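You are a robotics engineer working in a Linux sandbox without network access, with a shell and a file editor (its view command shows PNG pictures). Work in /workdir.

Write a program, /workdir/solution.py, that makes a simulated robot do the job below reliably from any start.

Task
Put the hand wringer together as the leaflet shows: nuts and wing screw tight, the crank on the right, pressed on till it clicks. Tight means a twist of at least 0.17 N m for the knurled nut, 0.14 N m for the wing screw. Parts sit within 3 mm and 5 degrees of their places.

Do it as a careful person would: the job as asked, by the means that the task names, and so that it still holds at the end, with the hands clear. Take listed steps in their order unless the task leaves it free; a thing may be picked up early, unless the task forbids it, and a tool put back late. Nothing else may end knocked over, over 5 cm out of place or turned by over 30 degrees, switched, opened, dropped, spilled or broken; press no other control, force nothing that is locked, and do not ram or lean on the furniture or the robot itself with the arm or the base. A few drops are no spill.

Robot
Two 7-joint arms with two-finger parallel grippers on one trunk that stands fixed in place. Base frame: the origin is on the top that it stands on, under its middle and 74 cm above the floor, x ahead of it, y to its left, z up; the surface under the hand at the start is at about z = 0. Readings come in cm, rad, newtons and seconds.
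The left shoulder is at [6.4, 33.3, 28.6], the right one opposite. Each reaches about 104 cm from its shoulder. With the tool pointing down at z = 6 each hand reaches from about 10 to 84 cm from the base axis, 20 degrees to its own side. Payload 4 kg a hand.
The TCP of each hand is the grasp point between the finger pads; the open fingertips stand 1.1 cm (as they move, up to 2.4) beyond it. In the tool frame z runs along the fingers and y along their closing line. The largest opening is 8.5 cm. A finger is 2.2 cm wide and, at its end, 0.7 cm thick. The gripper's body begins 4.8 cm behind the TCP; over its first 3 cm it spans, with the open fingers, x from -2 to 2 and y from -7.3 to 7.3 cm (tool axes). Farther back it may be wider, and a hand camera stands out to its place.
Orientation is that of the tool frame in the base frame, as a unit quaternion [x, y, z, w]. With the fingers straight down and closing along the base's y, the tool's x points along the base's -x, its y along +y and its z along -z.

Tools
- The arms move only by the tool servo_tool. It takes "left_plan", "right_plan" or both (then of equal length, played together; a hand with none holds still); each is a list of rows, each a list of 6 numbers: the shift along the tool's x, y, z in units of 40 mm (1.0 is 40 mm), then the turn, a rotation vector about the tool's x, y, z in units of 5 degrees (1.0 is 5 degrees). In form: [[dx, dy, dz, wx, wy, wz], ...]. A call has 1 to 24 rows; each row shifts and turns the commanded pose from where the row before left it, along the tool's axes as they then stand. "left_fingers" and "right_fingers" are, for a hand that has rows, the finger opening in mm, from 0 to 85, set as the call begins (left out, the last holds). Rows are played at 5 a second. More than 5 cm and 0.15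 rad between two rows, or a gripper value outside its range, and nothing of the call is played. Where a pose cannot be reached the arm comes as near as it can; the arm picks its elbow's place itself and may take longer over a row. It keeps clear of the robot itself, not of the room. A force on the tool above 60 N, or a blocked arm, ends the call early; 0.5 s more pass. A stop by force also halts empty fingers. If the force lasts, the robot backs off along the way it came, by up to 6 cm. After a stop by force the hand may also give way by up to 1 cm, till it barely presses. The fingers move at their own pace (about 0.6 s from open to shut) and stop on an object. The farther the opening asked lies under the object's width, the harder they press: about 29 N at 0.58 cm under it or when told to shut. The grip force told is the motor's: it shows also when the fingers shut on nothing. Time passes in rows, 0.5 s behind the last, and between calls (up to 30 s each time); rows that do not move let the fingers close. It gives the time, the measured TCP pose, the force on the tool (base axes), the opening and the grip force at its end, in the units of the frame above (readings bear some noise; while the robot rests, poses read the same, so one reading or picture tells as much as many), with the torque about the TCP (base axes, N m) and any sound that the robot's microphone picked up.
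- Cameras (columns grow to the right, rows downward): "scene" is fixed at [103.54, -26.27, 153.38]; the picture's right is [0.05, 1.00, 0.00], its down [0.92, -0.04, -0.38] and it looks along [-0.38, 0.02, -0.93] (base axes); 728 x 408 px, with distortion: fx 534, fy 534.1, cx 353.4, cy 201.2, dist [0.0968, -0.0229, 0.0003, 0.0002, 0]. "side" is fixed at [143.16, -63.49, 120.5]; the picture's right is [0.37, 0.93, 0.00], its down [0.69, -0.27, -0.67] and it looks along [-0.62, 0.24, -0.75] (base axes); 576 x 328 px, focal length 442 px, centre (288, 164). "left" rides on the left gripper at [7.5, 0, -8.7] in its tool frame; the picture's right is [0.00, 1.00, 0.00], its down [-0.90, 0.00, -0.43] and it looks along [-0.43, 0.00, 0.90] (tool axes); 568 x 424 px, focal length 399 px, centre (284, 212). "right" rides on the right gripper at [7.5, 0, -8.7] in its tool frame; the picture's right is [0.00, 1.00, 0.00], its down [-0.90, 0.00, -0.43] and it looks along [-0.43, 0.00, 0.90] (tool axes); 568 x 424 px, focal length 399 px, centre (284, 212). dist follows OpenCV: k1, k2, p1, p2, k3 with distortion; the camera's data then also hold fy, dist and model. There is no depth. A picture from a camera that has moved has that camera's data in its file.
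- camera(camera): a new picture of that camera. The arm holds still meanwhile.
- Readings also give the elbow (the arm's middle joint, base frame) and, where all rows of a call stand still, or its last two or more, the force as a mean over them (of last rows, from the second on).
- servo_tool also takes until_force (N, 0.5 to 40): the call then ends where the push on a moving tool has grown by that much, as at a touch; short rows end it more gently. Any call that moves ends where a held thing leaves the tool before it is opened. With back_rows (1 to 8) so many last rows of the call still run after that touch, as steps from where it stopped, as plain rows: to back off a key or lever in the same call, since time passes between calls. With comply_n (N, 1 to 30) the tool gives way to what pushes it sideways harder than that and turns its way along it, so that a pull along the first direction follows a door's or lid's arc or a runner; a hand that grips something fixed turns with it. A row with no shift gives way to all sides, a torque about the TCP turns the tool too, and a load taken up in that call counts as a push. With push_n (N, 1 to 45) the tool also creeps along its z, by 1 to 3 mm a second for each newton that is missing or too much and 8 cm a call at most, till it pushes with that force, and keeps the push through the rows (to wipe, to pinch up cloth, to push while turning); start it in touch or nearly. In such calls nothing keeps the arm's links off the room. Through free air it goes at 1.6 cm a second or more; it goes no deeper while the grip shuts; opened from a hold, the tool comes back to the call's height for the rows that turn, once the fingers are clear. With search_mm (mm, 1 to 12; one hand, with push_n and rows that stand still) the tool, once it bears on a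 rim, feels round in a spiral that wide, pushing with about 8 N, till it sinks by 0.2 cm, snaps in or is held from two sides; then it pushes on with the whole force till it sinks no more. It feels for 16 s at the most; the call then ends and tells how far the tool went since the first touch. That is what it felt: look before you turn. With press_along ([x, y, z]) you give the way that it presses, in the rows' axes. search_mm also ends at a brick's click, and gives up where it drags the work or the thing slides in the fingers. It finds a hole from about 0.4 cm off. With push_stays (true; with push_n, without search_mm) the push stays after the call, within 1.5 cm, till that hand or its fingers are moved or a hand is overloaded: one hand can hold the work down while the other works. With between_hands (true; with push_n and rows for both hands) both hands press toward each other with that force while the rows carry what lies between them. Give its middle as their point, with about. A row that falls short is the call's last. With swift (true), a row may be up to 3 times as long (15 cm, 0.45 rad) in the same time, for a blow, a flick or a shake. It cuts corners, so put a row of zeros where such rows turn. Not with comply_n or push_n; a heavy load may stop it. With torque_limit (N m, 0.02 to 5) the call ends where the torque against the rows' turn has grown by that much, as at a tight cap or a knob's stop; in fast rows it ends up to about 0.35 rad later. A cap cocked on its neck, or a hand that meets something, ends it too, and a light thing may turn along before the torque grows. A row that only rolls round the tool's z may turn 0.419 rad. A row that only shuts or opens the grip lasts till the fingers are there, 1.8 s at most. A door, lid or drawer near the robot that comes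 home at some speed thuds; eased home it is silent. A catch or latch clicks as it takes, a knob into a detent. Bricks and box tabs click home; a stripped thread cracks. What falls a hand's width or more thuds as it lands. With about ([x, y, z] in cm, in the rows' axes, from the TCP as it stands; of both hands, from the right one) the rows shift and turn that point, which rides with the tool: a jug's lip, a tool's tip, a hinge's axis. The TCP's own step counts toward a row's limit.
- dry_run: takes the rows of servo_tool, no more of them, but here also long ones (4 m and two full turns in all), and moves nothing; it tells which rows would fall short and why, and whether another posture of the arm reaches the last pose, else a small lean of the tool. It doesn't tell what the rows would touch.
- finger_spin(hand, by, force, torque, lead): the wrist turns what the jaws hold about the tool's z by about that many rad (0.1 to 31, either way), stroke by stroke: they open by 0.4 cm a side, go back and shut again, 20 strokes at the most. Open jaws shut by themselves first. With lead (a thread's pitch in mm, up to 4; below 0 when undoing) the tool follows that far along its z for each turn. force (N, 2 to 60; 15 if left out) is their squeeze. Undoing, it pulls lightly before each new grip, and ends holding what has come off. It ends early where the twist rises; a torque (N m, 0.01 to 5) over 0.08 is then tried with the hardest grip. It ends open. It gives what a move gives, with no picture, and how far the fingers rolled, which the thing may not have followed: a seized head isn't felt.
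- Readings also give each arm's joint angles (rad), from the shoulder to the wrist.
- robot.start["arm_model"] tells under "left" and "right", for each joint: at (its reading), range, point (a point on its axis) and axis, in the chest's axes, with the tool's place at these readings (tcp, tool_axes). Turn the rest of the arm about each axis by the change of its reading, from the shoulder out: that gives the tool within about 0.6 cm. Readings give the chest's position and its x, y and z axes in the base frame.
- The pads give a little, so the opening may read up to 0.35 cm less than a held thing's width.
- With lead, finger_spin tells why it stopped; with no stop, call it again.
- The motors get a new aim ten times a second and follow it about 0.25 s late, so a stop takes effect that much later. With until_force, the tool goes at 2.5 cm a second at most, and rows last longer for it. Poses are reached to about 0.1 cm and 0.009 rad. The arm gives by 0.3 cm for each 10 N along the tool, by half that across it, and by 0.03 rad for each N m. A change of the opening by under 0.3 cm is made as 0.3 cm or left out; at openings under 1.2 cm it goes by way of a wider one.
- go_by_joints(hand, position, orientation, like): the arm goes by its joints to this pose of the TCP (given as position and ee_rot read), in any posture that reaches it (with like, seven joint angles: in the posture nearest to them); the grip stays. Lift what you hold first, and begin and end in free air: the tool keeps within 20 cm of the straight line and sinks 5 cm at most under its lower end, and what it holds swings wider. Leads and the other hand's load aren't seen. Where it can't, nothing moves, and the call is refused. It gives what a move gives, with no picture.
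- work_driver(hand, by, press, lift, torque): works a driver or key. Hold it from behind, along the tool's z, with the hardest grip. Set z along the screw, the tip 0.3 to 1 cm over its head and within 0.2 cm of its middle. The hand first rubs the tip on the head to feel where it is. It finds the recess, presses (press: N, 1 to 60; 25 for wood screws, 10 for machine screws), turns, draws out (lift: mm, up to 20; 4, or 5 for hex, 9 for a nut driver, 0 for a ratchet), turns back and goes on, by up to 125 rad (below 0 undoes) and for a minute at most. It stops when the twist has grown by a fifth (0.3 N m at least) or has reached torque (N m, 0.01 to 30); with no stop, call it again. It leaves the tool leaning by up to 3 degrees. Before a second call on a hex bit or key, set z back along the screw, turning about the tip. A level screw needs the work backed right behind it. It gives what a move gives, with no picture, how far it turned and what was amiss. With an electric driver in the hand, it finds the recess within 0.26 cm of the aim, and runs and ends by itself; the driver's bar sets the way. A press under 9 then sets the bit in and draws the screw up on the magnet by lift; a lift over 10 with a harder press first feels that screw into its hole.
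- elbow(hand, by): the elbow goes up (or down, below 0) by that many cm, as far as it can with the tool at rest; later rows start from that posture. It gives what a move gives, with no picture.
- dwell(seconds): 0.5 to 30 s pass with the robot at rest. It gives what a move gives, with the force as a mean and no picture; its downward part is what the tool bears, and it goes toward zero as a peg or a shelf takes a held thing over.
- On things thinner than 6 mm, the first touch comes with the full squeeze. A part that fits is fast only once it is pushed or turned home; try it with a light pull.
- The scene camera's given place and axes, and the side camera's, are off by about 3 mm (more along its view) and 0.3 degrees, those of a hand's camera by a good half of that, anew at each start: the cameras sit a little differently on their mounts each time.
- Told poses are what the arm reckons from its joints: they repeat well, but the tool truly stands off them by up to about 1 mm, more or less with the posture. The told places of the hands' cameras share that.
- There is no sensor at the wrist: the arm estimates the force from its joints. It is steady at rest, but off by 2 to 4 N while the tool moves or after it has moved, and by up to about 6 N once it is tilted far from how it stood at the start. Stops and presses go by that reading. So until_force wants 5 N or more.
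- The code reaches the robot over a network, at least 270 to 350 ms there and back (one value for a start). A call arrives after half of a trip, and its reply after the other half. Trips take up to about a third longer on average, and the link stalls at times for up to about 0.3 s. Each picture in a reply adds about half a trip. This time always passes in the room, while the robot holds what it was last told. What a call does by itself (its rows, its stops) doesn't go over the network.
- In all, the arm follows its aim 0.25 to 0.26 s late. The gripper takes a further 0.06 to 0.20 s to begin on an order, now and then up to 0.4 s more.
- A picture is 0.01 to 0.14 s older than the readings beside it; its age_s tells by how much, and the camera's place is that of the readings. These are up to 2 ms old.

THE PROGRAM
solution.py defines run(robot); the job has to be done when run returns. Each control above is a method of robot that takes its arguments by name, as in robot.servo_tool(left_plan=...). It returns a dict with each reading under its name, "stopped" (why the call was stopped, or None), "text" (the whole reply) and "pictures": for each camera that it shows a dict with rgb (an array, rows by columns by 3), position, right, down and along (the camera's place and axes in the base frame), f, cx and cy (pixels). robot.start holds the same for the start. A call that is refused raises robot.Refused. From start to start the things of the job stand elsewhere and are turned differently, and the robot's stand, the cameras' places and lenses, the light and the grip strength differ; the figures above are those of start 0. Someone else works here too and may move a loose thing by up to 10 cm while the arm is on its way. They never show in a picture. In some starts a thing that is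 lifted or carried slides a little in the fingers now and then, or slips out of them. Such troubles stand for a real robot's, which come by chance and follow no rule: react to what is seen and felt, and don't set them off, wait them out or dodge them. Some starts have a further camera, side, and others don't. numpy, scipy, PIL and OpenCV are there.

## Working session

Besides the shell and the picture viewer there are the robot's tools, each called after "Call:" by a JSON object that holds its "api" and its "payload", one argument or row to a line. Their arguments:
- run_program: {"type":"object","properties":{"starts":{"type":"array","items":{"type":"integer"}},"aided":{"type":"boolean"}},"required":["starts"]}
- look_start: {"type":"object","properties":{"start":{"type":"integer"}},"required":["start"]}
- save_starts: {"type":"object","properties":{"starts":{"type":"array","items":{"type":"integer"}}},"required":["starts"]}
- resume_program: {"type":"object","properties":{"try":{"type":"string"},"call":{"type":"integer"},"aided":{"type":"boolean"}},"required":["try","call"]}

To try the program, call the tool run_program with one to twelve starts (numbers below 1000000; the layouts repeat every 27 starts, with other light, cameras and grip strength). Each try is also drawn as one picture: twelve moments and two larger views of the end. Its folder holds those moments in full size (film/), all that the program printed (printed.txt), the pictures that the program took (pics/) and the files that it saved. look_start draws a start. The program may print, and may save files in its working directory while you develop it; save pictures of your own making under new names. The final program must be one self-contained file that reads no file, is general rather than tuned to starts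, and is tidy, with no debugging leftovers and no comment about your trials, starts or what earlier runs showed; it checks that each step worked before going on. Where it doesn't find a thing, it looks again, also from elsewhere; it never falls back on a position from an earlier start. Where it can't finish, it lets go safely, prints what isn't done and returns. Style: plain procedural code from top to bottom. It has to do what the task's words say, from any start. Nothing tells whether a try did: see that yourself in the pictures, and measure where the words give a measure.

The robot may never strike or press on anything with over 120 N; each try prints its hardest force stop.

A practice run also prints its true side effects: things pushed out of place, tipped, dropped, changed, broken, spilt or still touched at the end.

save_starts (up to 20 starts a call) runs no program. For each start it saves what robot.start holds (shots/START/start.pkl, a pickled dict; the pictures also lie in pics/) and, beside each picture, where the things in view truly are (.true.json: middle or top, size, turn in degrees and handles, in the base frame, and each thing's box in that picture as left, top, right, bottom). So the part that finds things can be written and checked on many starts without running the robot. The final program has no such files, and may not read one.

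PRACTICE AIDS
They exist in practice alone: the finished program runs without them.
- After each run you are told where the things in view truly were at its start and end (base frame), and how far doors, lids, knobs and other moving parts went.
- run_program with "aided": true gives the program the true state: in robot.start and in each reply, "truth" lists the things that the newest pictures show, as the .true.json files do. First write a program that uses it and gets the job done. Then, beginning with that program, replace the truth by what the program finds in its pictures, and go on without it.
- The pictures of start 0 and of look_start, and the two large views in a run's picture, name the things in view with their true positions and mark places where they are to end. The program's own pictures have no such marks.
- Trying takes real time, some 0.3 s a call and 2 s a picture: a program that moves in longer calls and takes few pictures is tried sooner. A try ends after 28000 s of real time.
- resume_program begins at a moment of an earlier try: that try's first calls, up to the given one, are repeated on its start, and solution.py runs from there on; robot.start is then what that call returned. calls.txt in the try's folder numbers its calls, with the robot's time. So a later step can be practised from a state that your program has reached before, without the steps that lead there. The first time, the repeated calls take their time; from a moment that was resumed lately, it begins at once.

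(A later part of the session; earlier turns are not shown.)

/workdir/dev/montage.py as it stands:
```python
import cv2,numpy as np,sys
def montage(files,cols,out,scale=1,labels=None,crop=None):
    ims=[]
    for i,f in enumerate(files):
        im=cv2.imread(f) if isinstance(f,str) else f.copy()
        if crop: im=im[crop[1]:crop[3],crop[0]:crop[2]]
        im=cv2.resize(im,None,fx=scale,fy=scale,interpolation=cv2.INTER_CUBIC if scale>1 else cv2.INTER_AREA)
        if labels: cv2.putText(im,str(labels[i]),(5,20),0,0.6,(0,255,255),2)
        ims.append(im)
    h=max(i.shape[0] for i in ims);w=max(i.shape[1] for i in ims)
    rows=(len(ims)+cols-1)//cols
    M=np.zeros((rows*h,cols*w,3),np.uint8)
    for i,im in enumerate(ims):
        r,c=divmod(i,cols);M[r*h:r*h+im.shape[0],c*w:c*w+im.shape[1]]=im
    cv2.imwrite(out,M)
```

```bash
cd /workdir && cat src/e_knowing.py src/f_handling.py src/z_run.py
```

```text
# ---------------------------------------------------------------- finding the things

def add_thing(name, T=None):
    W.things.append(Record(name=name, sort=KINDS[name], T=T, fixed=not KINDS[name].holds, grip=None, astray=False))
    return W.things[-1]


def calibrate(hand, shot):
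    """Finds how the camera sits on its mount, from the open fingers' pads in its picture."""
    view, y = view_of(shot, []), width(hand) / 2
    pads = shape(mirrored([finger(y, y + .155, 1.09, 1.09), finger(y + .155, y + .665, 1.09)], 'y'), spacing=.12)
    x, inner = pads.points[:, 0], np.abs(pads.points[:, 1]) < y + .01
    keep = np.where(inner, (pads.points[:, 2] > -2.4) & (x < .8), x > .95)
    pads = Record(**{**vars(pads), **{name: getattr(pads, name)[keep] for name in ('points', 'tangents', 'ones', 'others', 'sharp')}})
    view.T = CAMERA
    T = np.eye(4)
    for reach in (.45, .25):
        T = fit(pads, T, [view], (.17, .17, .25, .1, .1, .1), reach=reach, pivot=CAMERA)
    W.mount[hand] = inv(T) @ CAMERA
    W.lens = dict(focal=view.focal, centre=view.centre, size=view.size)


def begin(robot):
    W.robot, W.reply, W.model = robot, robot.start, robot.start['arm_model']
    W.things, W.missed, W.frame = [], [], None
    for hand in HANDS:
        W.shoulder[hand] = np.array([*W.model[hand]['point'][0][:2], 0]) + W.reply['chest position']
        W.held[hand] = None
        calibrate(hand, robot.start['pictures'][hand])


def patch(x, y, half_x, half_y):
    """Points on the table round a place given in the wringer's axes."""
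    return apply(W.frame.T, box(np.linspace(x - half_x, x + half_x, 7), np.linspace(y - half_y, y + half_y, 5), (1.,)))



def middle_of(thing):
    return apply(thing.T, thing.sort.form.middle)


def search(thing, views, centre, span, rests=None, reach=.5, count=5):
    """The best place for a thing within span of the centre, and its support."""
    sort, others, best = thing.sort, bodies(thing), (0., None)
    for rest in rests or sort.ready:
        for T in candidates(sort, rest, views, centre, span, others, count):
            for way in (0, 180) if sort.mark else (0,):
                score, in_view, found = settled(sort, T @ turn(z=way), views, others, reach)
                if sort.mark:
                    score *= .6 + .5 * support(sort.mark, found, views, others)[0]
                if score > best[0] and in_view > .6 and overlap((sort.form, found), others) < .12:
                    best = score, found
    return best


def find_frame(views):
    """Finds the wringer's frame and the leaflet, which stands behind it."""
    W.frame, leaflet = add_thing('frame'), add_thing('leaflet')
    score, W.frame.T = search(W.frame, views[-1:], (45, -15), 70, reach=1.2)
    if score < .3:
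        raise Stuck('the frame is not to be seen')
    find_leaflet(leaflet, views, W.frame.T[:2, 3], 55)
    if apply(inv(W.frame.T), middle_of(leaflet))[1] < 0:
        W.frame.T = W.frame.T @ turn(z=180)


def find_leaflet(leaflet, views, centre, span):
    others = bodies(leaflet)
    found = [settled(leaflet.sort, T, views, others, 2.5)
             for T in candidates(leaflet.sort, leaflet.sort.ready[0], views, centre, span, others, 10)]
    found = [one for one in found if apply(inv(one[2]), W.frame.T[:3, 3])[1] < 0 and one[1] > .4]
    if not found:
        raise Stuck('the leaflet is not to be seen')
    leaflet.T = max(found, key=lambda one: one[0])[2]
    log('leaflet', max(found, key=lambda one: one[0])[:2], _loc(leaflet.T))


def nearer_hand(point):
    return min(HANDS, key=lambda hand: abs(np.linalg.norm((point - W.shoulder[hand])[:2]) - 45))


def look_round(places, distance, **options):
    """Pictures of the table at places in the wringer's axes, each by the hand that is better placed for it."""
    views, leaflet = [], W.things[1]
    for hand in HANDS:
        for place in places:
            points = patch(*place)
            points = points[apply(inv(leaflet.T), points)[:, 1] < -1]
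            if len(points) > 3 and hand == nearer_hand(points.mean(0)):
                park(other_hand(hand))
                if look(hand, points, distance, [] if any(place[:2]) else [W.frame], **options):
                    views.append(picture(hand))
    return views


SURVEY = [(x, y, 16, 10) for x, y in ((0, 0), (0, 15), (-30, 6), (-30, -17), (0, -19), (30, -19), (32, 0), (32, 15))] \
    + [(18, 12, 8, 6)]


def take_stock(views):
    for thing in W.things:
        if thing.T is None:
            score, T = search(thing, views, W.frame.T[:2, 3], 58)
            log('found', thing.name, round(score, 2), _loc(T) if T is not None else None)
            if score > .52:
                thing.T = T
                if 'roller' in thing.name:
                    add_thing('cradle', shift(z=-T[2, 3]) @ T)
                if thing.name == 'wing screw':
                    add_thing('holder', shift(z=-T[2, 3]) @ T)


def survey():
    """Finds the frame and all the parts."""
    views = [view_of(shot, robot_bodies()) for shot in W.robot.start['pictures'].values()]
    for hand in ('left', 'right'):
        unfold(hand)
    views.append(picture('scene'))
    find_frame(views)
    close = look_round(SURVEY, 40)
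    for reach in (1.2, .4):
        W.frame.T = settled(W.frame.sort, W.frame.T, [view for view in close if view.camera == 'right'], [], reach)[2]
    log('frame', _dv.fmt(W.frame.T))
    find_leaflet(W.things[1], views + close, W.things[1].T[:2, 3], 25)
    for name, sort in KINDS.items():
        for _ in range((name in PAIRS) + 1 if sort.holds else 0):
            add_thing(name)
    take_stock(close)
    if any(thing.T is None for thing in W.things):
        take_stock(close + look_round([(x + 5, y - 4, 12, 8) for x, y, _, _ in SURVEY], 32, leans=(20, 40)))
    missing = [thing.name for thing in W.things if thing.T is None]
    if missing:
        raise Stuck('not found: ' + ', '.join(missing))


# ---------------------------------------------------------------- picking up and putting down

def loose():
    return [thing for thing in W.things if not thing.fixed and thing.T is not None and thing.grip is None]


def find_again(thing, views):
    """Looks for a thing that is not where it was: in the views at hand, from above, and then further round."""
    last, thing.astray = middle_of(thing), True
    x, y, _ = apply(inv(W.frame.T), last)
    for places, span in (((), 12), ([(x, y, 12, 12)], 15),
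                         ([(x + dx, y + dy, 12, 9) for dx in (-12, 12) for dy in (-9, 9)], 28), (SURVEY, 80)):
        views = views + look_round(places, 36)
        score, T = search(thing, views, last, span, count=3 + span // 8)
        log('again', thing.name, span, round(score, 2), _loc(T) if T is not None else None)
        if score > .55:
            thing.T, thing.astray = T, False
            return
    raise Stuck(f'the {thing.name} is nowhere to be seen')


def check_round(thing, view):
    """Refits a thing and its neighbours to a close view. False if any of them had gone from its place."""
    gone = []
    for one in loose():
        if one is thing or gap(body_of(thing), [body_of(one)], 7) < 7:
            score, in_view, T = settled(one.sort, one.T, [view], bodies(one), slack=(.3, .3, .02, .1, .1, 3))
            log('  check', one.name, round(score, 2), round(in_view, 2), steps_of(inv(one.T) @ T).round(2))
            if score > .4 and (one is thing or in_view > .8):
                one.T = T
            elif score < (.4 if one is thing else .2) and in_view > (.2 if one is thing else .6):
                gone.append(one)
    for one in gone:
        find_again(one, [view])
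    return not gone


def jaw_room(hand, T, wide, others, margin):
    """The opening, a little over this width, with which the hand can come down to the pose; or None."""
    for opening in (wide + 1.4, wide + .8):
        if all(clearance(hand, shift(z=up) @ T, opening, others, enough=margin) >= margin for up in (0, 1.5, 3, 5, 7)):
            return opening
    return None


def release_height(hand, T, wide, others):
    """How far over this pose the hand has to stop, if it is to open without touching anything."""
    for up in np.arange(0, 4.5, .15):
        if clearance(hand, shift(z=up) @ T, wide + .8, others, enough=.12) >= .12:
            return up
    return None


def takings(thing, hands=HANDS):
    """The hands and holds with which a thing can be reached where it lies, the better ones first."""
    options = []
    for hand, hold in itertools.product(hands, thing.sort.holds):
        T = thing.T @ hold.T
        if T[2, 2] < -.6 and reaches(hand, T) and reaches(hand, shift(z=5) @ T):
            options.append((hold.cost + abs(to_polar(hand, T)[5]) / 200 + (hand == 'left') / 4, hand, hold))
    return [option[1:] for option in sorted(options, key=lambda option: option[0])]


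def standing_obstacles(hand, thing):
    return bodies(thing) + [(TRUNK, np.eye(4))] + arm_bodies('left')[:3] + arm_bodies('right')[:3]


def plans(thing, targets, drop, hands=HANDS):
    """The ways to take a thing to one of the targets in one hold, letting it slide the last drop cm at the most."""
    others = standing_obstacles(None, thing)
    for hand, hold in takings(thing, hands):
        ends = [target for target in targets if (target @ hold.T)[2, 2] < -.3 and reaches(hand, target @ hold.T)
                and reaches(hand, shift(z=max(3, 25 - target[2, 3]) * bool(drop)) @ target @ hold.T)]
        if ends and jaw_room(hand, thing.T @ hold.T, hold.width, others, .3):
            for target in sorted(ends, key=lambda end: abs(to_polar(hand, end @ hold.T)[5]))[:8]:
                if clearance(hand, shift(z=drop) @ target @ hold.T, hold.width + .8, others, enough=.12) >= .12:
                    yield Record(hand=hand, hold=hold, target=target)
                    break


def alike(thing, T):
    """The poses in which a thing looks the same as in T."""
    return [T @ turn(z=angle) for angle in np.arange(0, 360, 360 / (thing.sort.turns or 24))]


def rest(hand, rows=2, **options):
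    return play(hand, [tool(hand)] * rows, **options)


def ease(hand, T, **options):
    """Comes to a pose closely, from just above it: the arm does not follow the very shortest moves."""
    return play(hand, straight(tool(hand), shift(z=.5) @ T, 2) + [shift(z=.25) @ T, T], **options)


def feel_down(hand, T, force=7, step=.45):
    """Moves to the pose, or till the hand meets something. Returns how far short it stopped."""
    play(hand, straight(tool(hand), T, step), until_force=force)
    return apart(tool(hand), T)[0]


def in_hand(hand, views, tool_pose):
    """Refits the held thing to the views, in the ways in which it can slide between the pads."""
    follow_load(hand)
    thing = W.held[hand]
    T, pivot = tool_pose @ thing.grip, tool_pose @ shift(z=tips_of(thing.width) - .6)
    for reach in (.6, .25):
        T = fit(thing.sort.form, T, views, (.3, 0, .2, 0, 3, 0), bodies(thing), reach, pivot)
    score = support(thing.sort.form, T, views, bodies(thing))
    log('  in hand', np.round(score, 2), steps_of(inv(pivot) @ T @ inv(thing.grip) @ inv(tool_pose) @ pivot).round(2))
    thing.grip = inv(tool_pose) @ T
    thing.T = tool(hand) @ thing.grip


def pick(thing, plan):
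    """Takes a thing up in the planned hold. False if the hand cannot get there."""
    hand, hold = plan.hand, plan.hold
    park(other_hand(hand))
    opening = jaw_room(hand, thing.T @ hold.T, hold.width, obstacles(hand, thing), .3)
    if not (opening and travel(hand, shift(z=6) @ thing.T @ hold.T, OPEN if thing.sort.form.radius > 5 else hold.width + 3.5,
                               [thing.T @ hold.T])):
        return False
    if not check_round(thing, picture(hand)):
        raise Mishap(f'something has been moved near the {thing.name}')
    goal = thing.T @ hold.T
    opening = jaw_room(hand, goal, hold.width, obstacles(hand, thing), .2)
    if not opening:
        return False
    move(hand, shift(z=max(2.5, thing.sort.form.high[2] - (goal @ shift(z=2.4))[2, 3] + 1)) @ goal, 2, opening=opening)
    if feel_down(hand, goal) > .3:
        move(hand, shift(z=7) @ goal, 2)
        raise Mishap(f'the fingers met something over the {thing.name}')
    rest(hand, 3, opening=hold.width - .7)
    if abs(width(hand) - hold.width + .1) > .45:
        rest(hand, 2, opening=opening)
        move(hand, shift(z=7) @ goal, 2)
        raise Mishap(f'the fingers did not close on the {thing.name}')
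    offset = steps_of(inv(tool(hand)) @ thing.T @ hold.T)
    thing.grip = twist(offset * (1, 0, 1, 0, 1, 0)) @ inv(hold.T)
    thing.width, W.held[hand] = hold.width, thing
    move(hand, shift(z=4) @ goal, 1.5)
    in_hand(hand, [picture(hand)], tool(hand))
    return True


def let_go(hand, wider=.8):
    thing, W.held[hand] = W.held[hand], None
    thing.grip = None
    rest(hand, 3, opening=thing.width + wider)


def put_down(hand, target):
    """Sets the held thing on the table."""
    thing = W.held[hand]
    if not travel(hand, shift(z=3) @ target @ inv(thing.grip)):
        raise Stuck(f'there is no way to put the {thing.name} down')
    in_hand(hand, [picture(hand)], tool(hand))
    goal = target @ inv(thing.grip)
    move(hand, shift(z=.6) @ goal, 1.5)
    feel_down(hand, shift(z=-.05) @ goal, 5, .2)
    let_go(hand, 1.2)
    thing.T = target
    move(hand, shift(z=6) @ goal, 1.5)


def free_places(thing):
    """Places on the table with room round them that both hands reach, the nearer ones first."""
    others = standing_obstacles(None, thing)
    spots = [W.frame.T @ shift(x, y) for x in np.arange(-40, 44, 3.) for y in np.arange(-27, 15, 3.)]
    spots = [spot for spot in spots if all(31 < np.linalg.norm((spot[:3, 3] - W.shoulder[hand])[:2]) < 66 for hand in HANDS)]
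    rooms = [min(gap(body_of(one), [(PAD, spot)], 5) for one in W.things if one is not thing and one.T is not None) for spot in spots]
    order = np.argsort([np.linalg.norm(spot[:3, 3] - thing.T[:3, 3]) / 30 - room for spot, room in zip(spots, rooms)])
    return [spots[i] for i in order if rooms[i] > 2]


def relay(thing, targets, drop):
    """Moves a thing to a place on the table from where it can go to its target."""
    start = thing.T
    for spot, yaw in itertools.product(free_places(thing)[:12], (0, 90, 45, 135)):
        thing.T = place = spot @ turn(z=yaw) @ resting(thing.sort.form)
        fits = gap(body_of(thing), bodies(thing), 1) >= 1 and next(plans(thing, targets, drop), None)
        thing.T = start
        for plan in itertools.islice(plans(thing, alike(thing, place), 0), 3 if fits else 0):
            if pick(thing, plan):
                return put_down(plan.hand, plan.target)
    raise Stuck(f'the {thing.name} is out of reach')


def fetch(things, seat, drop, hands=HANDS):
    """Takes up one of the things so that it can go to the seat. Returns it and the plan."""
    for _ in range(3):
        for thing in things:
            for plan in itertools.islice(plans(thing, alike(thing, seat), drop, hands), 4):
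                log('plan', thing.name, plan.hand, round(plan.hold.cost, 1), _loc(thing.T @ plan.hold.T))
                if pick(thing, plan):
                    return thing, plan
        things = sorted(things, key=lambda one: not takings(one, ['left']))
        log('relay', things[0].name)
        relay(things[0], alike(things[0], seat), drop)
    raise Stuck(f'the {things[0].name} cannot be taken up')


# ---------------------------------------------------------------- putting parts in

def on_frame(camera):
    """A picture whose camera's place is corrected by how it shows the frame."""
    view = picture(camera)
    seen = W.frame.T
    for reach in (.5, .2):
        seen = fit(FRAME, seen, [view], (.12, .12, .12, .15, .15, .15), bodies(W.frame), reach, view.T)
    view.offset = W.frame.T @ inv(seen)
    log('  on frame', camera, np.round(support(FRAME, seen, [view], bodies(W.frame)), 2),
        steps_of(inv(W.frame.T @ shift(z=15)) @ seen @ shift(z=15)).round(2))
    view.T = view.offset @ view.T
    view.bodies = [(form, view.offset @ T) for form, T in view.bodies]
    return view


def watch(hand, seat):
    """Brings the other hand's camera to where it sees both ends of a long part. True if it got there."""
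    points = apply(seat, box((-15, -12, 12, 15), (-1, 1), (1, 4)))
    return look(other_hand(hand), points, 42, [W.frame, W.held[hand]], leans=(45, 58)) is not None


def take_aim(hand, seat, base, watched):
    """Looks at the held part and the frame together. Returns the tool's pose that brings the part to its seat."""
    thing = W.held[hand]
    views = [on_frame(camera) for camera in [hand] + [other_hand(hand)] * watched]
    in_hand(hand, views, views[0].offset @ tool(hand))
    return inv(views[0].offset) @ seat @ inv(thing.grip), views


def entry_height(thing, seat):
    """From how far over its seat a part passes close to anything."""
    others = bodies(thing)
    return next(up for up in np.arange(24 - seat[2, 3], -.3, -.2)
                if up < 0 or gap((thing.sort.form, shift(z=up) @ seat), others, .3) < .3) + .6


def sits(thing, seat, hand, views):
    """Whether a part shows in its seat, in these views or in others from better places."""
    form, others, tried = thing.sort.form, bodies(thing), []
    for _ in range(3):
        T = fit(form, seat, views, (.08, .08, .06, .5, .5, .7), others, .25)
        score, in_view = support(form, T, views, others)
        higher = max(support(form, shift(z=up) @ T, views, others)[0] for up in (.5, .8, 1.2))
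        log('  sits', thing.name, round(score, 2), round(in_view, 2), 'higher', round(higher, 2), steps_of(inv(seat) @ T).round(2), _loc(T))
        if in_view > .45 and score > max(.5, higher):
            thing.T = T
            return True
        if not look(hand, apply(seat, form.inner), 16 + 1.5 * form.radius, [thing], (0, 20, 40, 55), tried):
            break
        tried.append(tool(hand))
        views = [on_frame(hand)]
    return False


def lower(hand, goal, force):
    """Lowers the held part to the goal. Returns how far short of it something holds the part up."""
    short = np.inf
    for _ in range(4):
        before, short = short, feel_down(hand, goal, force, .3)
        if short < .25 or short > before - .15:
            break
    return short


def put_in(name, seat, drop=.01, base=None):
    """Fetches a part and lowers it into its seat, given in the wringer's axes."""
    things = [thing for thing in loose() if thing.name == name]
    thing, plan = fetch(things, W.frame.T @ seat, drop)
    hand, seat = plan.hand, plan.target
    entry = entry_height(thing, seat)
    goal = seat @ inv(thing.grip)
    stop = release_height(hand, goal, thing.width, obstacles(hand))
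    top = max(entry, POST_TOP + 1.5 - apply(seat, thing.sort.form.corners)[:, 2].min())
    log('entry', entry, 'stop', stop, 'top', top)
    if not travel(hand, shift(z=top + 1.5) @ goal, beyond=[shift(z=stop) @ goal]):
        raise Stuck(f'there is no way to carry the {name}')
    watched = bool(thing.sort.form.radius > 5 and watch(hand, seat))
    if top > entry + 1:
        goal, _ = take_aim(hand, seat, base, watched)
        ease(hand, shift(z=top) @ goal)
        lower(hand, shift(z=entry) @ goal, 8)
    else:
        ease(hand, shift(z=entry) @ goal)
    for _ in range(3):
        goal, _ = take_aim(hand, seat, base, watched)
        error = steps_of(inv(thing.grip) @ inv(tool(hand)) @ shift(z=entry) @ goal @ thing.grip)
        log('  error', error.round(2))
        if np.linalg.norm(error[:2]) + np.radians(abs(error[5])) * thing.sort.form.radius < .08:
            break
        ease(hand, shift(z=entry) @ goal)
    short = lower(hand, shift(z=stop - .15) @ goal, 7)
    log('  short', short)
    take_aim(hand, seat, base, watched)
    log('  at', _loc(thing.T))
    let_go(hand)
    thing.T = seat
    lift(hand, 5, 1)
    sits(thing, seat, hand, [on_frame(camera) for camera in [hand] + [other_hand(hand)] * watched])
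    thing.fixed = True


def regroup():
    """After a mishap: lifts empty hands clear and finds what has gone astray."""
    for hand in HANDS:
        if not W.held[hand] and tool(hand)[2, 3] < 12:
            move(hand, shift(z=6) @ tool(hand), 2)
    for thing in W.things:
        if thing.astray:
            find_again(thing, [])


def attempt(step, *arguments):
    for _ in range(6):
        try:
            return step(*arguments)
        except Mishap as mishap:
            log('MISHAP', mishap)
            last = mishap
            regroup()
    raise Stuck(last)


# ---------------------------------------------------------------- the job

ENDS = (-1, 1)
STEPS = ([(put_in, 'drip pan', shift(z=5.48))]
         + [(put_in, 'bearing block', shift(end * POST_X, 0, 7.86), 4) for end in ENDS]
         + [(put_in, 'long roller', shift(z=9.75)), (put_in, 'short roller', shift(z=13.35))]
         + [(put_in, 'pressure block', shift(end * POST_X, 0, 13.85), 2.5) for end in ENDS]
         + [(put_in, 'spring', shift(end * POST_X, 0, 15.63), .8) for end in ENDS]
         + [(put_in, 'pressure bar', shift(z=17.83)), (put_in, 'thrust pad', shift(z=18.73)),
            (put_in, 'top bar', shift(z=POST_TOP))])


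def run(robot):
    begin(robot)
    survey()
    for step in STEPS:
        attempt(*step)
```

```bash
cd /workdir && cat dev/hook.py dev/x_a.py dev/x_c.py dev/fake.py dev/fake_more.py dev/fk.sh dev/build.sh dev/lg.sh dev/show.py dev/dv.py; ls runs
```

```text
# ======== dev hook
import sys, os, time, pickle
sys.path.insert(0, '/workdir/dev')
import dv as _dv
_me = sys.modules.get(__name__) or Record(**globals())
_log = open('log.txt', 'w', buffering=1)
_n = [0]
_t0 = time.time()
def log(*a):
    print(*[round(float(x), 2) if isinstance(x, (float, np.floating)) else x for x in a], file=_log)
def _loc(T):
    return _dv.fmt(inv(W.frame.T) @ T) if W.frame is not None and W.frame.T is not None else _dv.fmt(T)
class _Spy:
    def __init__(s, robot): s._r = robot
    def __getattr__(s, k):
        f = getattr(s._r, k)
        if k in ('start', 'Refused'): return f
        def g(**a):
            _n[0] += 1
            short = {x: (len(y) if x.endswith('_plan') else y) for x, y in a.items() if x not in ('position', 'orientation', 'like')}
            try: r = f(**a)
            except s._r.Refused as e:
                log(f'#{_n[0]} {k} {short} REFUSED {e}'); raise
            extra = ' | '.join(l for l in r['text'].split('\n') if not l.startswith(('clock', 'left_', 'right_', 'chest')) and 'joints allow' not in l)
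            h = a.get('hand') or ('left' if 'left_plan' in a else 'right' if 'right_plan' in a else None)
            if k == "camera": pass
            elif k == "dry_run":
                if 'fall short' in r['text']: log(f'#{_n[0]} dry {extra[:330]}')
            elif h:
                T = pose(r[h + '_position'], Rotation.from_quat(r[h + '_ee_rot']).as_matrix())
                log(f"#{_n[0]} {r['clock']} {k} {short} {_loc(T)} F{r[h + '_ft_force']} w{r[h + '_width']} g{r[h + '_finger_force']} {extra}")
            else: log(f'#{_n[0]} {k} {short} [{time.time() - _t0:.0f}s] {extra if k != "camera" else ""}')
            return r
        return g
_begin = begin
def begin(robot):
    _begin(_Spy(robot))
_picture = picture
def picture(camera):
    v = _picture(camera); v.n = _n[0]; print(f'p{v.n}', end='', file=_log)
    shot = W.reply['pictures'][camera]
    _truth()
    pickle.dump(dict(reply={k: x for k, x in W.reply.items() if k != 'pictures'}, shot={k: x for k, x in shot.items() if k != 'rgb'}, state=_state(), camera=camera), open(f'v{v.n:03d}.pkl', 'wb'))
    return v
def _state():
    return dict(n=_n[0], shoulder=W.shoulder, mount=W.mount, model=W.model, lens=W.lens,
                extra={k: x for k, x in vars(W).items() if k not in ('robot', 'reply', 'shoulder', 'mount', 'model', 'lens', 'things', 'held', 'frame')},
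                things=[{k: x for k, x in vars(t).items() if k != 'sort'} for t in W.things],
                held={h: next((i for i, t in enumerate(W.things) if t is W.held[h]), None) for h in HANDS})
def _restore(robot, path):
    s = pickle.load(open(path, 'rb')); s = s.get('state', s)
    W.robot, W.reply = _Spy(robot), robot.start; _n[0] = s['n']
    for k in ('shoulder', 'mount', 'model', 'lens'): setattr(W, k, s[k])
    for k, x in s['extra'].items(): setattr(W, k, x)
    W.things = [Record(sort=KINDS[t['name']], **t) for t in s['things']]
    W.held = {h: None if i is None else W.things[i] for h, i in s['held'].items()}
    W.frame = next(t for t in W.things if t.name == 'frame')

_NAMES = {'coil spring': 'spring', 'hand crank': 'crank'}
def _truth(names=None):
    """logs truth minus belief for held things (frame axes)"""
    if not W.reply.get('truth') or W.frame is None or W.frame.T is None: return
    for thing in W.things:
        if thing.T is not None and (thing.grip is not None or names and thing.name in names):
            same = [t for t in W.reply['truth'] if _NAMES.get(t['name'], t['name']) == thing.name]
            if same:
                t = min(same, key=lambda t: np.linalg.norm(np.array(t['centre']) - middle_of(thing)))
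                d = W.frame.T[:3, :3].T @ (np.array(t['centre']) - middle_of(thing))
                log(' TRUE', thing.name, apply(inv(W.frame.T), t['centre']).round(2), 'off', d.round(2), 'tilt', t['tilt'], 'yaw', t['yaw'])
def _main(robot):
    import json
    cfg = json.load(open('/workdir/dev/cfg.json'))
    if robot.start['clock'] > 0:
        _restore(robot, f"/workdir/runs/{cfg['resume']}")
    else:
        begin(robot)
        survey()
        W.step = 0
    while W.step < min(len(STEPS), cfg.get('until', 99)):
        pickle.dump(_state(), open(f's{W.step}.pkl', 'wb'))
        log('=====', W.step, *STEPS[W.step][1:2], 'call', _n[0], 'clock', W.reply['clock'], f'cpu {time.process_time():.0f} wall {time.time() - _t0:.0f}')
        attempt(*STEPS[W.step])
        W.step += 1
    pickle.dump(_state(), open(f's{W.step}.pkl', 'wb'))
    log('===== end', W.step, 'call', _n[0])
def run(robot):
    import traceback
    try: _main(robot)
    except Exception as e:
        log('CRASH', ''.join(traceback.format_exc().splitlines(True)[-9:])); print(getattr(W, 'step', None), repr(e)[:100])
def _main(robot):
    _restore(robot, '/workdir/runs/015_start20/s12.pkl')
    KINDS['knurled nut'].holds = grips(2.46, (0, 0, 1.1), ALL_ROUND, leans=(0,))
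    for end in (-1, 1):
        log('===== nut', end, _n[0])
        pickle.dump(_state(), open(f's{12 + (end > 0)}.pkl', 'wb'))
        seat = W.frame.T @ shift(end * POST_X, end * STUD_Y, 22.73)
        things = [thing for thing in loose() if thing.name == 'knurled nut']
        thing, plan = fetch(things, seat, .01, ['right'])
        hand, seat = plan.hand, plan.target
        travel(hand, shift(z=2) @ seat @ inv(thing.grip))
        watched = look('left', apply(seat, box((-1, 1), (-1, 1), (0, 2))), 28, [W.frame, thing], leans=(45, 58)) is not None
        goal = seat @ inv(thing.grip)
        for _ in range(2):
            ease(hand, shift(z=.6) @ goal)
            goal, _ = take_aim(hand, seat, None, watched)
        ease(hand, shift(z=.6) @ goal)
        log('short', lower(hand, shift(z=-1) @ goal, 6))
        call('dwell', seconds=.5); log(W.reply['right_ft_force'], W.reply['right_moment'])
        take_aim(hand, seat, None, watched)
        W.held[hand], thing.grip, thing.fixed = None, None, True
        if end > 0:
            rest(hand, 3, opening=3.5); picture('left'); _truth(['knurled nut'])
            rest(hand, 3, opening=1.7)
        for by in (3.1, 6.3, 31, 31, 31):
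            r = call('finger_spin', hand=hand, by=by, torque=.22, lead=1.0)
            log(r['right_moment'], r['right_joint angles'][6])
            picture('left'); _truth(['knurled nut'])
            if 'twist' in r['text'] or 'torque' in r['text']: break
        thing.T = seat @ shift(z=-1.08)
        lift(hand, 5)
    pickle.dump(_state(), open(f's14.pkl', 'wb'))
    log('===== end', _n[0])
def run(robot):
    import traceback
    try: _main(robot)
    except Exception as e:
        log('CRASH', ''.join(traceback.format_exc().splitlines(True)[-9:])); print(getattr(W, 'step', None), repr(e)[:100])
"""kinematic stand-in: checks plans on the layouts. usage: fake.py start... (V=1 for log)"""
from dv import *
import w,truth,traceback,collections
from w import *
V=os.environ.get('V')
w.log=(lambda *a:print(*a)) if V else (lambda *a:notes.append(a) if a[0] in('relay','MISHAP','note') else 0)
w._loc=lambda T:fmt(inv(W.frame.T)@T)
WIDTH={}
class Fake:
    Refused=ValueError
    def __init__(s):
        s.T={h:from_polar(h,PARKED[h]) for h in HANDS};s.w={h:8.53 for h in HANDS};s.clock=0;s.pics=0
    def reply(s,stopped=None):
        r=dict(stopped=stopped,text='',clock=round(s.clock))
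        for h in HANDS:
            T=s.T[h];line=apply(T,(0,0,-WRIST))-W.shoulder[h];L=min(np.linalg.norm(line),73.4);line=unit(line)
            c=(UPPER_ARM**2+L*L-FOREARM**2)/(2*UPPER_ARM*L);up=unit((0,0,1)-line*line[2])
            r.update({h+'_position':T[:3,3].tolist(),h+'_ee_rot':Rotation.from_matrix(T[:3,:3]).as_quat(),h+'_width':s.w[h],h+'_elbow':W.shoulder[h]+UPPER_ARM*(line*c+up*np.sqrt(max(0,1-c*c))),h+'_ft_force':[0,0,0],h+'_moment':[0,0,0]})
        return r
    def servo_tool(s,**a):
        h='left' if 'left_plan' in a else 'right';rows=a[h+'_plan'];assert 0<len(rows)<=24
        for r in rows:
            r=np.array(r)*(4,4,4,5,5,5)
            assert np.linalg.norm(r[:3])<=5 and (np.linalg.norm(r[3:])<=8.59 or np.linalg.norm(r[3:5])<.01 and abs(r[5])<24),r
            s.T[h]=s.T[h]@twist(r)
        if h+'_fingers' in a:
            f=a[h+'_fingers']/10;s.w[h]=f+.7 if f<s.w[h] and len(rows)<=4 and not np.abs(rows).max()>1e-6 and f>0 else f
        s.clock+=len(rows)*.2+1
        return s.reply()
    def dry_run(s,**a):
        h='left' if 'left_plan' in a else 'right';T=s.T[h];ok=True
        for r in a[h+'_plan']:
            T=T@twist(np.array(r)*(4,4,4,5,5,5));L=np.linalg.norm(apply(T,(0,0,-WRIST))-W.shoulder[h]);ok&=25<L<73.2
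        return dict(text='' if ok else 'fall short')
def picture(c):
    W.robot.pics+=1
    return Record(camera=c,T=tool(c)@CAMERA if c in HANDS else None,offset=np.eye(4),bodies=[])
w.picture=w.on_frame=picture
w.check_round=lambda *a:True
w.fit=lambda form,T,*a,**k:T
w.support=lambda *a,**k:(1.,1.)
w.sits=lambda *a:True
exec(open('/workdir/dev/fake_more.py').read()) if os.path.exists('/workdir/dev/fake_more.py') else 0
ref=pickle.load(open('/workdir/runs/012_start2/s0.pkl','rb'))
LAY=pickle.load(open('/workdir/dev/layouts.pkl','rb'))
for st in map(int,sys.argv[1:]):
    notes=[];t0=time.time()
    for k in ('shoulder','mount','model','lens'): setattr(W,k,ref[k])
    W.things=[];W.held={h:None for h in HANDS}
    for name,T in LAY[st]: add_thing(name,T.copy())
    W.frame=W.things[0];W.robot=Fake();W.reply=W.robot.reply()
    try:
        for i,step in enumerate(STEPS):
            w.log('=====',i,step[1:2]);attempt(*step)
        res='ok'
    except Exception as e:
        res=f'step {i} '+(repr(e) if isinstance(e,Stuck) else traceback.format_exc()[-700:])
    print(st,res,f'sim {W.robot.clock:.0f} pics {W.robot.pics} cpu {time.time()-t0:.0f}',[' '.join(map(str,n[:2])).replace('relay ','r:')[:30] for n in notes],flush=True)
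_travel=w.travel
def travel(hand,goal,opening=None,beyond=()):
    r=_travel(hand,goal,opening,beyond)
    if not r and os.environ.get('D'):
        held=W.held[hand];load=held and (held.sort.form,held.grip);o=obstacles(hand)
        print('   travel fails',hand,w._loc(tool(hand)),'->',w._loc(goal),'polar',to_polar(hand,tool(hand)),to_polar(hand,goal),'room',[round(clearance(hand,T,width(hand),o,load,3),2) for T in (tool(hand),goal)],'routes',next(routes(hand,goal,width(hand)),None) is not None,reaches(hand,goal))
    return r
w.travel=travel
#!/bin/bash
cd /workdir/dev; export OMP_NUM_THREADS=1 OPENBLAS_NUM_THREADS=1
a=();b=();i=0; for s in ${@:-$(seq 0 26)}; do if ((i++%2)); then b+=($s); else a+=($s); fi; done
(timeout 570 python3 fake.py ${a[@]} > /tmp/a.txt 2>&1 &  timeout 570 python3 fake.py ${b[@]} >/tmp/b.txt 2>&1; wait); cat /tmp/a.txt /tmp/b.txt | sed "s/'//g"
#!/bin/bash
cd /workdir
cat src/[a-z]_*.py > dev/w.py
if [ "$1" = final ]; then cp dev/w.py solution.py; else cat dev/w.py dev/hook.py ${1:+dev/$1.py} > solution.py; fi
#!/bin/bash
# lg.sh RUNPREFIX FROM_STEP [TO_STEP] : compact log;  V=1 shows servo calls
f=/workdir/runs/$1/log.txt
awk -v a="$2" -v b="${3:-99}" '/===== /{s=($2=="end")?$3:$2} s>=a && s<=b && s!=""' $f | { if [ -z "$V" ]; then grep -vE '^(p[0-9]+)*#[0-9]+ [0-9.]+ servo_tool.* g[0-9.]+ $'; else cat; fi; } | sed -E "s/servo_tool //; s/'//g; s/_plan//; s/; the commanded pose now.*//; s/the force on the tool changed by as much as was asked/FORCE/; s/ +/ /g; s/\[ /[/g" | cut -c1-${C:-200}
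from dv import *
import w
from w import *
# show.py RUN scale n n n : views with the state's bodies
run=[r for r in glob.glob('/workdir/runs/*') if os.path.basename(r).startswith(sys.argv[1])][0];sc=float(sys.argv[2]);out=[]
raw='raw' in sys.argv
for n in [int(a) for a in sys.argv[3:] if a.isdigit()]:
    v=loadview(w,run,n)
    im=overlay(w,v,[] if raw else bodies(),sc);cv2.putText(im,str(n),(5,20),0,.7,(0,255,255),2);out.append(im)
montage(out,min(len(out),3 if sc<1.3 else 2),'/workdir/v/a.png')
import sys; sys.path.insert(0,'/workdir/dev')
import numpy as np, cv2, pickle, glob, time, os
from montage import montage
np.set_printoptions(precision=2,suppress=True,linewidth=190)
def overlay(w,view,items,scale=2,others=(),labels=None):
    im=cv2.resize(np.clip(view.image[:,:,::-1],0,255).astype(np.uint8),None,fx=scale,fy=scale,interpolation=cv2.INTER_CUBIC)
    for k,(sh,T) in enumerate(items):
        idx=w.outline(view,sh,T,[o for o in list(items)+list(others) if o[1] is not T])
        uv=w.project(view,w.apply(T,sh.points[idx]))
        for u in uv:
            cv2.circle(im,tuple(((u+.5)*scale*8-4).astype(int)),7,(255,0,255),-1,cv2.LINE_AA,3)
        if labels and len(uv): cv2.putText(im,labels[k],tuple((uv.mean(0)*scale).astype(int)),0,.45,(255,0,0),1)
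    return im
def fmt(T):
    from scipy.spatial.transform import Rotation as R
    return f"{T[:3,3]} {R.from_matrix(T[:3,:3]).as_euler('xyz',degrees=True)}"
import json
def loadshot(path):
    d=json.load(open(path.replace('.png','.json')))
    d={k:(np.array(v,float) if isinstance(v,list) else v) for k,v in d.items()}
    d['rgb']=cv2.imread(path)[:,:,::-1].copy()
    return d
def loadview(w,run,n):
    """view n of a run; sets the program's state to that moment"""
    run=glob.glob(f'/workdir/runs/{run:03d}_*')[0] if isinstance(run,int) else run
    p=pickle.load(open(f'{run}/v{n:03d}.pkl','rb'));s=p['state'];W=w.W
    for k in ('shoulder','mount','model','lens'): setattr(W,k,s[k])
    for k,x in s['extra'].items(): setattr(W,k,x)
    W.things=[w.Record(sort=w.KINDS[t['name']],**t) for t in s['things']]
    W.held={h:None if i is None else W.things[i] for h,i in s['held'].items()}
    W.frame=next((t for t in W.things if t.name=='frame'),None)
    W.reply=p['reply'];shot=dict(p['shot'])
    cands=[f for f in sorted(glob.glob(f"{run}/pics/*_{p['camera']}.json")) if np.allclose(json.load(open(f))['position'],shot['position'],atol=1e-6)]
    order=[m for m in views_of(run) if m<=n and (lambda q:q['camera']==p['camera'] and np.allclose(q['shot']['position'],shot['position'],atol=1e-6))(pickle.load(open(f'{run}/v{m:03d}.pkl','rb')))] if len(cands)>1 else [n]
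    cands=[c for c in cands if '/000_' not in c] or cands
    shot['rgb']=cv2.imread(cands[min(len(order),len(cands))-1].replace('.json','.png'))[:,:,::-1].copy()
    old=W.robot;W.robot=w.Record(camera=lambda camera:dict(pictures={camera:shot}))
    v=w.picture(p['camera']);W.robot=old;v.n=n
    return v
def views_of(run):
    run=glob.glob(f'/workdir/runs/{run:03d}_*')[0] if isinstance(run,int) else run
    return sorted(int(os.path.basename(f)[1:-4]) for f in glob.glob(f'{run}/v[0-9]*.pkl'))
003_start0
004_start0
005_start0
006_start0
007_start0
008_start3
009_start3
010_start14
010_start2
010_start20
010_start6
010_start8
010_start9
011_start2
012_start2
012_start20
012_start9
013_start2
013_start20
013_start9
014_start9
015_start2
015_start20
015_start4
015_start9
016_start20
017_start11
017_start3
017_start7
```

View /workdir/start0/pics/000_scene.png

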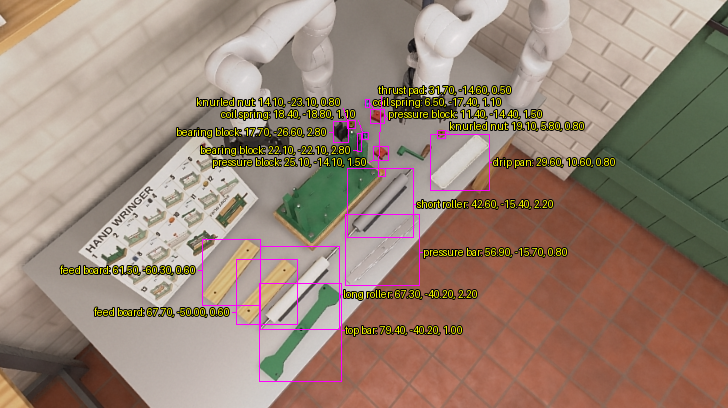

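```bash
cd /workdir && V=1 dev/lg.sh 015_start20 5 7 | cut -c1-210 | head -70; ls runs/016_start20 runs/016_start20/pics | head -60
```

```text
===== 5 pressure block call 195 clock 354.2 cpu 43 wall 592
plan pressure block right 1.0 [29.5 3.02 2.8 ] [179.89 12.11 -121.93]
#197 360.2 {left: 18} [38.08 -39.69 37.76] [179.65 -0.11 -150.07] F[0.6, -1.7, 1.5] w4.45 g0.0 
#199 366.0 {right: 23, right_fingers: 64.0} [29.47 2.97 8.82] [179.74 12.13 -122.12] F[1.6, -1.6, 1.0] w6.43 g0.0 
p200 check pressure block 0.96 0.33 [0.05 0.03 -0. -0. 0.01 0.46]
 check pressure block 0.92 0.92 [0.08 0.05 0. 0.01 0. 0.18]
 check spring 0.79 1.0 [-0.1 0.11 0. -0. 0. 0.5 ]
 check wing screw 0.88 0.05 [-0.05 -0.17 -0. 0. -0. 0.63]
#201 368.0 {right: 3, right_fingers: 43.0} [29.61 2.98 6.33] [179.81 12.12 -121.54] F[0.5, -0.7, 2.1] w4.32 g0.1 
#202 370.4 {right: 8, until_force: 7} [29.6 2.98 2.82] [-179.75 12.3 -121.95] F[1.4, -0.3, 2.4] w4.32 g0.0 
#203 372.7 {right: 3, right_fingers: 22.0} [29.61 3.01 2.83] [-179.86 12.43 -121.96] F[1.4, -0.7, 2.5] w2.91 g18.2 
#204 374.3 {right: 4} [29.6 3.01 6.84] [-179.9 11.63 -121.51] F[1.2, -2.4, -0.6] w2.91 g18.3 
p205 in hand [0.92 0.88] [-0.04 -0. 0. -0. 0.72 -0. ]
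entry 7.35 stop 1.8 top 8.12
#207 380.8 {right: 23} [-12.95 -0.36 26.37] [179.71 13.15 -90.33] F[2.1, 0.0, 0.0] w2.91 g18.6 
#208 382.2 {right: 3} [-12.91 -0.51 24.01] [-179.85 13.12 -89.66] F[1.9, -1.6, 1.6] w2.91 g18.4 
p209 on frame right [0.88 0.18] [0.08 -0.06 0.07 -0.03 0.22 0.05]
 in hand [0.83 0.86] [0.01 -0. -0.04 -0. 0.08 -0. ]
 error [-0.01 0. 0.12 -0.03 0.37 -0.26]
#210 387.6 {right: 19, until_force: 7} [-12.95 -0.5 18.38] [179.69 13.29 -89.97] F[-0.6, -2.3, 2.7] w2.91 g18.2 
 short 0.07
p211 on frame right [0.82 0.18] [0.09 -0.07 0.08 0.05 0.11 -0.02]
 in hand [0.68 0.23] [-0.15 -0. 0.25 -0. 0.82 -0. ]
 at [-12.97 0.11 15.37] [-0.64 0.3 0.1 ]
#212 389.9 {right: 3, right_fingers: 37.0} [-12.95 -0.56 18.36] [179.71 13.04 -89.96] F[2.1, -0.6, 1.6] w3.71 g0.1 
#213 391.9 {right: 6} [-12.91 -0.55 23.33] [179.6 13.08 -89.98] F[2.1, -0.3, 0.5] w3.71 g0.0 
p214 on frame right [0.86 0.2 ] [0.07 -0.05 0.05 -0.02 0.22 0.04]
 sits pressure block 0.87 0.28 higher 0.85 [0.01 -0.04 -0. 0.01 -0.01 0.22] [-12.99 -0.04 13.85] [0.01 -0.01 0.22]
#216 396.4 {right: 13, right_fingers: 85.0} [-10.98 0.42 25.99] [179.97 0.03 -165.17] F[0.5, 0.3, 0.5] w8.51 g0.1 
p217p218 on frame right [0.82 0.66] [0.04 -0.01 -0.05 0.09 0.1 0.08]
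 sits pressure block 0.79 0.8 higher 0.44 [0.02 -0.03 0.02 -0.09 0.16 0.19] [-12.98 -0.03 13.87] [-0.09 0.16 0.19]
===== 6 pressure block call 218 clock 396.4 cpu 44 wall 652
relay pressure block
#220 403.9 {right: 24, right_fingers: 70.8} [20.44 0.68 27.95] [-179.81 12.18 -20.91] F[0.5, -0.8, 0.9] w7.1 g0.0 
#221 406.2 {right: 7, right_fingers: 70.8} [20.41 0.74 8.72] [-179.68 12.15 -21.21] F[0.3, -0.8, 2.2] w7.1 g0.1 
p222 check pressure block 0.89 0.99 [0.05 0.03 0. 0. 0.01 0.19]
 check thrust pad 0.21 1.0 [-0.06 0.12 -0. -0.01 0. 0.08]
#223 408.3 {right: 3, right_fingers: 49.800000000000004} [20.45 0.72 6.33] [-179.68 12.15 -21.21] F[1.4, 0.2, 0.6] w5.06 g0.0 
#224 410.7 {right: 8, until_force: 7} [20.42 0.65 2.74] [179.85 12.09 -20.85] F[0.2, -0.8, 2.0] w5.06 g0.1 
#225 412.5 {right: 3, right_fingers: 28.799999999999997} [20.43 0.66 2.75] [179.85 12.09 -20.85] F[0.2, -0.7, 2.0] w3.58 g18.8 
#226 414.1 {right: 4} [20.39 0.71 6.75] [-179.77 12.08 -21.16] F[0.6, 0.0, 0.0] w3.58 g18.0 
p227 in hand [0.89 0.96] [0. -0. -0.08 -0. -0.24 0. ]
#229 417.1 {right: 6} [27.42 -18.07 5.69] [179.5 11.72 -0.13] F[0.7, -1.8, 0.6] w3.58 g17.7 
p230 in hand [0.49 0.97] [-0.08 -0. 0.04 0. 0.23 -0. ]
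#231 419.0 {right: 3} [27.33 -17.95 3.31] [-179.98 11.68 -0.07] F[1.2, -1.8, 1.3] w3.58 g18.7 
#232 420.6 {right: 4, until_force: 5} [27.47 -18.02 2.72] [-179.43 12.15 -0.01] F[-0.1, -1.9, 0.2] w3.58 g18.1 
#233 422.2 {right: 3, right_fingers: 47.800000000000004} [27.47 -17.95 2.7 ] [-179.86 12.09 0.3 ] F[0.5, -2.1, 0.7] w4.8 g0.0 
#234 424.3 {right: 6} [27.43 -18.09 8.67] [-179.93 12.09 -0.32] F[-0.7, -0.9, -0.3] w4.8 g0.1 
plan pressure block right 0.0 [26. -18. 2.86] [180. 0. -90.]
#236 428.3 {right: 14, right_fingers: 64.0} [26.01 -18. 8.86] [179.86 0.18 -89.72] F[1.5, -0.5, 0.6] w6.4 g0.1 
p237 check pressure block 0.9 0.93 [0.1 -0.03 -0. 0.01 0. 0.13]
#238 430.2 {right: 3, right_fingers: 43.0} [26.05 -18.03 6.29] [179.83 -0.18 -89.87] F[0.8, 0.2, 1.0] w4.32 g0.0 
#239 432.6 {right: 8, until_force: 7} [26.16 -18.05 2.88] [-179.76 -0.1 -89.87] F[0.3, 0.0, 1.8] w4.32 g0.2 
#240 434.5 {right: 3, right_fingers: 22.0} [26.16 -18.07 2.92] [-179.66 -0.15 -89.72] F[0.3, 0.0, 1.8] w2.91 g18.7 
#241 436.2 {right: 4} [26.17 -18.01 6.86] [179.81 0.07 -90.23] F[0.1, 0.1, -0.2] w2.91 g18.1 
p242 in hand [0.92 0.9 ] [-0.03 0. 0.03 -0. -0.61 0. ]
entry 7.33 stop 1.35 top 8.11
#244 440.4 {right: 11} [12.93 -0.15 26.42] [-179.79 -0.46 -89.72] F[0.7, -0.4, 0.5] w2.91 g18.5 
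#245 441.8 {right: 3} [13.01 -0.04 24.12] [179.63 -0.97 -90.23] F[0.3, -0.8, 0.2] w2.91 g18.7 
p246 on frame right [0.85 0.38] [0.04 -0.03 0.11 -0.06 0.03 0.09]
 in hand [0.9 0.9] [0.01 -0. -0.08 -0. 0. 0. ]
 error [0.06 -0.02 0.04 0.14 -0.34 0.33]
#247 447.5 {right: 21, until_force: 7} [13.04 -0.1 18.06] [-179.79 -0.46 -89.98] F[-2.2, -2.4, 2.1] w2.91 g18.9 
 short 0.07
p248 on frame right [0.88 0.24] [0.09 -0.03 0.12 -0.02 0.08 0.02]
 in hand [0.87 0.23] [0.01 -0. 0.25 -0. 4.26 -0. ]
 at [13.05 -0.15 14.94] [-3.96 -0.21 0.02]
#249 449.7 {right: 3, right_fingers: 37.0} [13. -0.19 18.04] [-179.81 -0.83 -89.72] F[0.6, -1.1, 1.1] w3.71 g0.1 
#250 451.7 {right: 6} [13.02 -0.22 23.06] [-179.86 -0.93 -89.72] F[1.4, -0.3, -1.1] w3.71 g0.1 
p251 on frame right [0.83 0.37] [0.08 -0.06 0.07 -0.05 0.08 0.04]
runs/016_start20:
calls.txt
film
film.png
log.txt
pics
printed.txt
s12.pkl
s13.pkl
solution.py
v412.pkl
v417.pkl
v422.pkl
v424.pkl
v425.pkl
v427.pkl
v428.pkl
v433.pkl
v434.pkl
v436.pkl
v438.pkl
v440.pkl
v442.pkl

runs/016_start20/pics:
451_left.json
451_left.png
457_right.json
457_right.png
462_right.json
462_right.png
467_left.json
467_left.png
469_right.json
469_right.png
470_left.json
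470_left.png
472_right.json
472_right.png
473_left.json
473_left.png
478_right.json
478_right.png
479_left.json
479_left.png
482_left.json
482_left.png
484_left.json
484_left.png
487_left.json
487_left.png
490_left.json
490_left.png
```

```bash
cd /workdir && ls runs/00[3-7]*/pics/*.png | wc -l; ls v; python3 - <<'E'
import glob,cv2,numpy as np,sys
sys.path.insert(0,'dev')
from montage import montage
fs=sorted(glob.glob('runs/00[3-7]*/pics/*.png'))
ims=[]
for i,f in enumerate(fs):
    im=cv2.resize(cv2.imread(f),(190,142));cv2.putText(im,f.split('/')[1][:3]+'/'+f.split('/')[-1][:-4],(2,12),0,.4,(0,0,255),1);ims.append(im)
print(len(ims))
montage(ims[:70],10,'v/a.png')
E
```

```text
98
a.png
b.png
c.png
d.png
m0.png
m1.png
m2.png
s2.png
s20.png
s6.png
s8.png
s9.png
98
```

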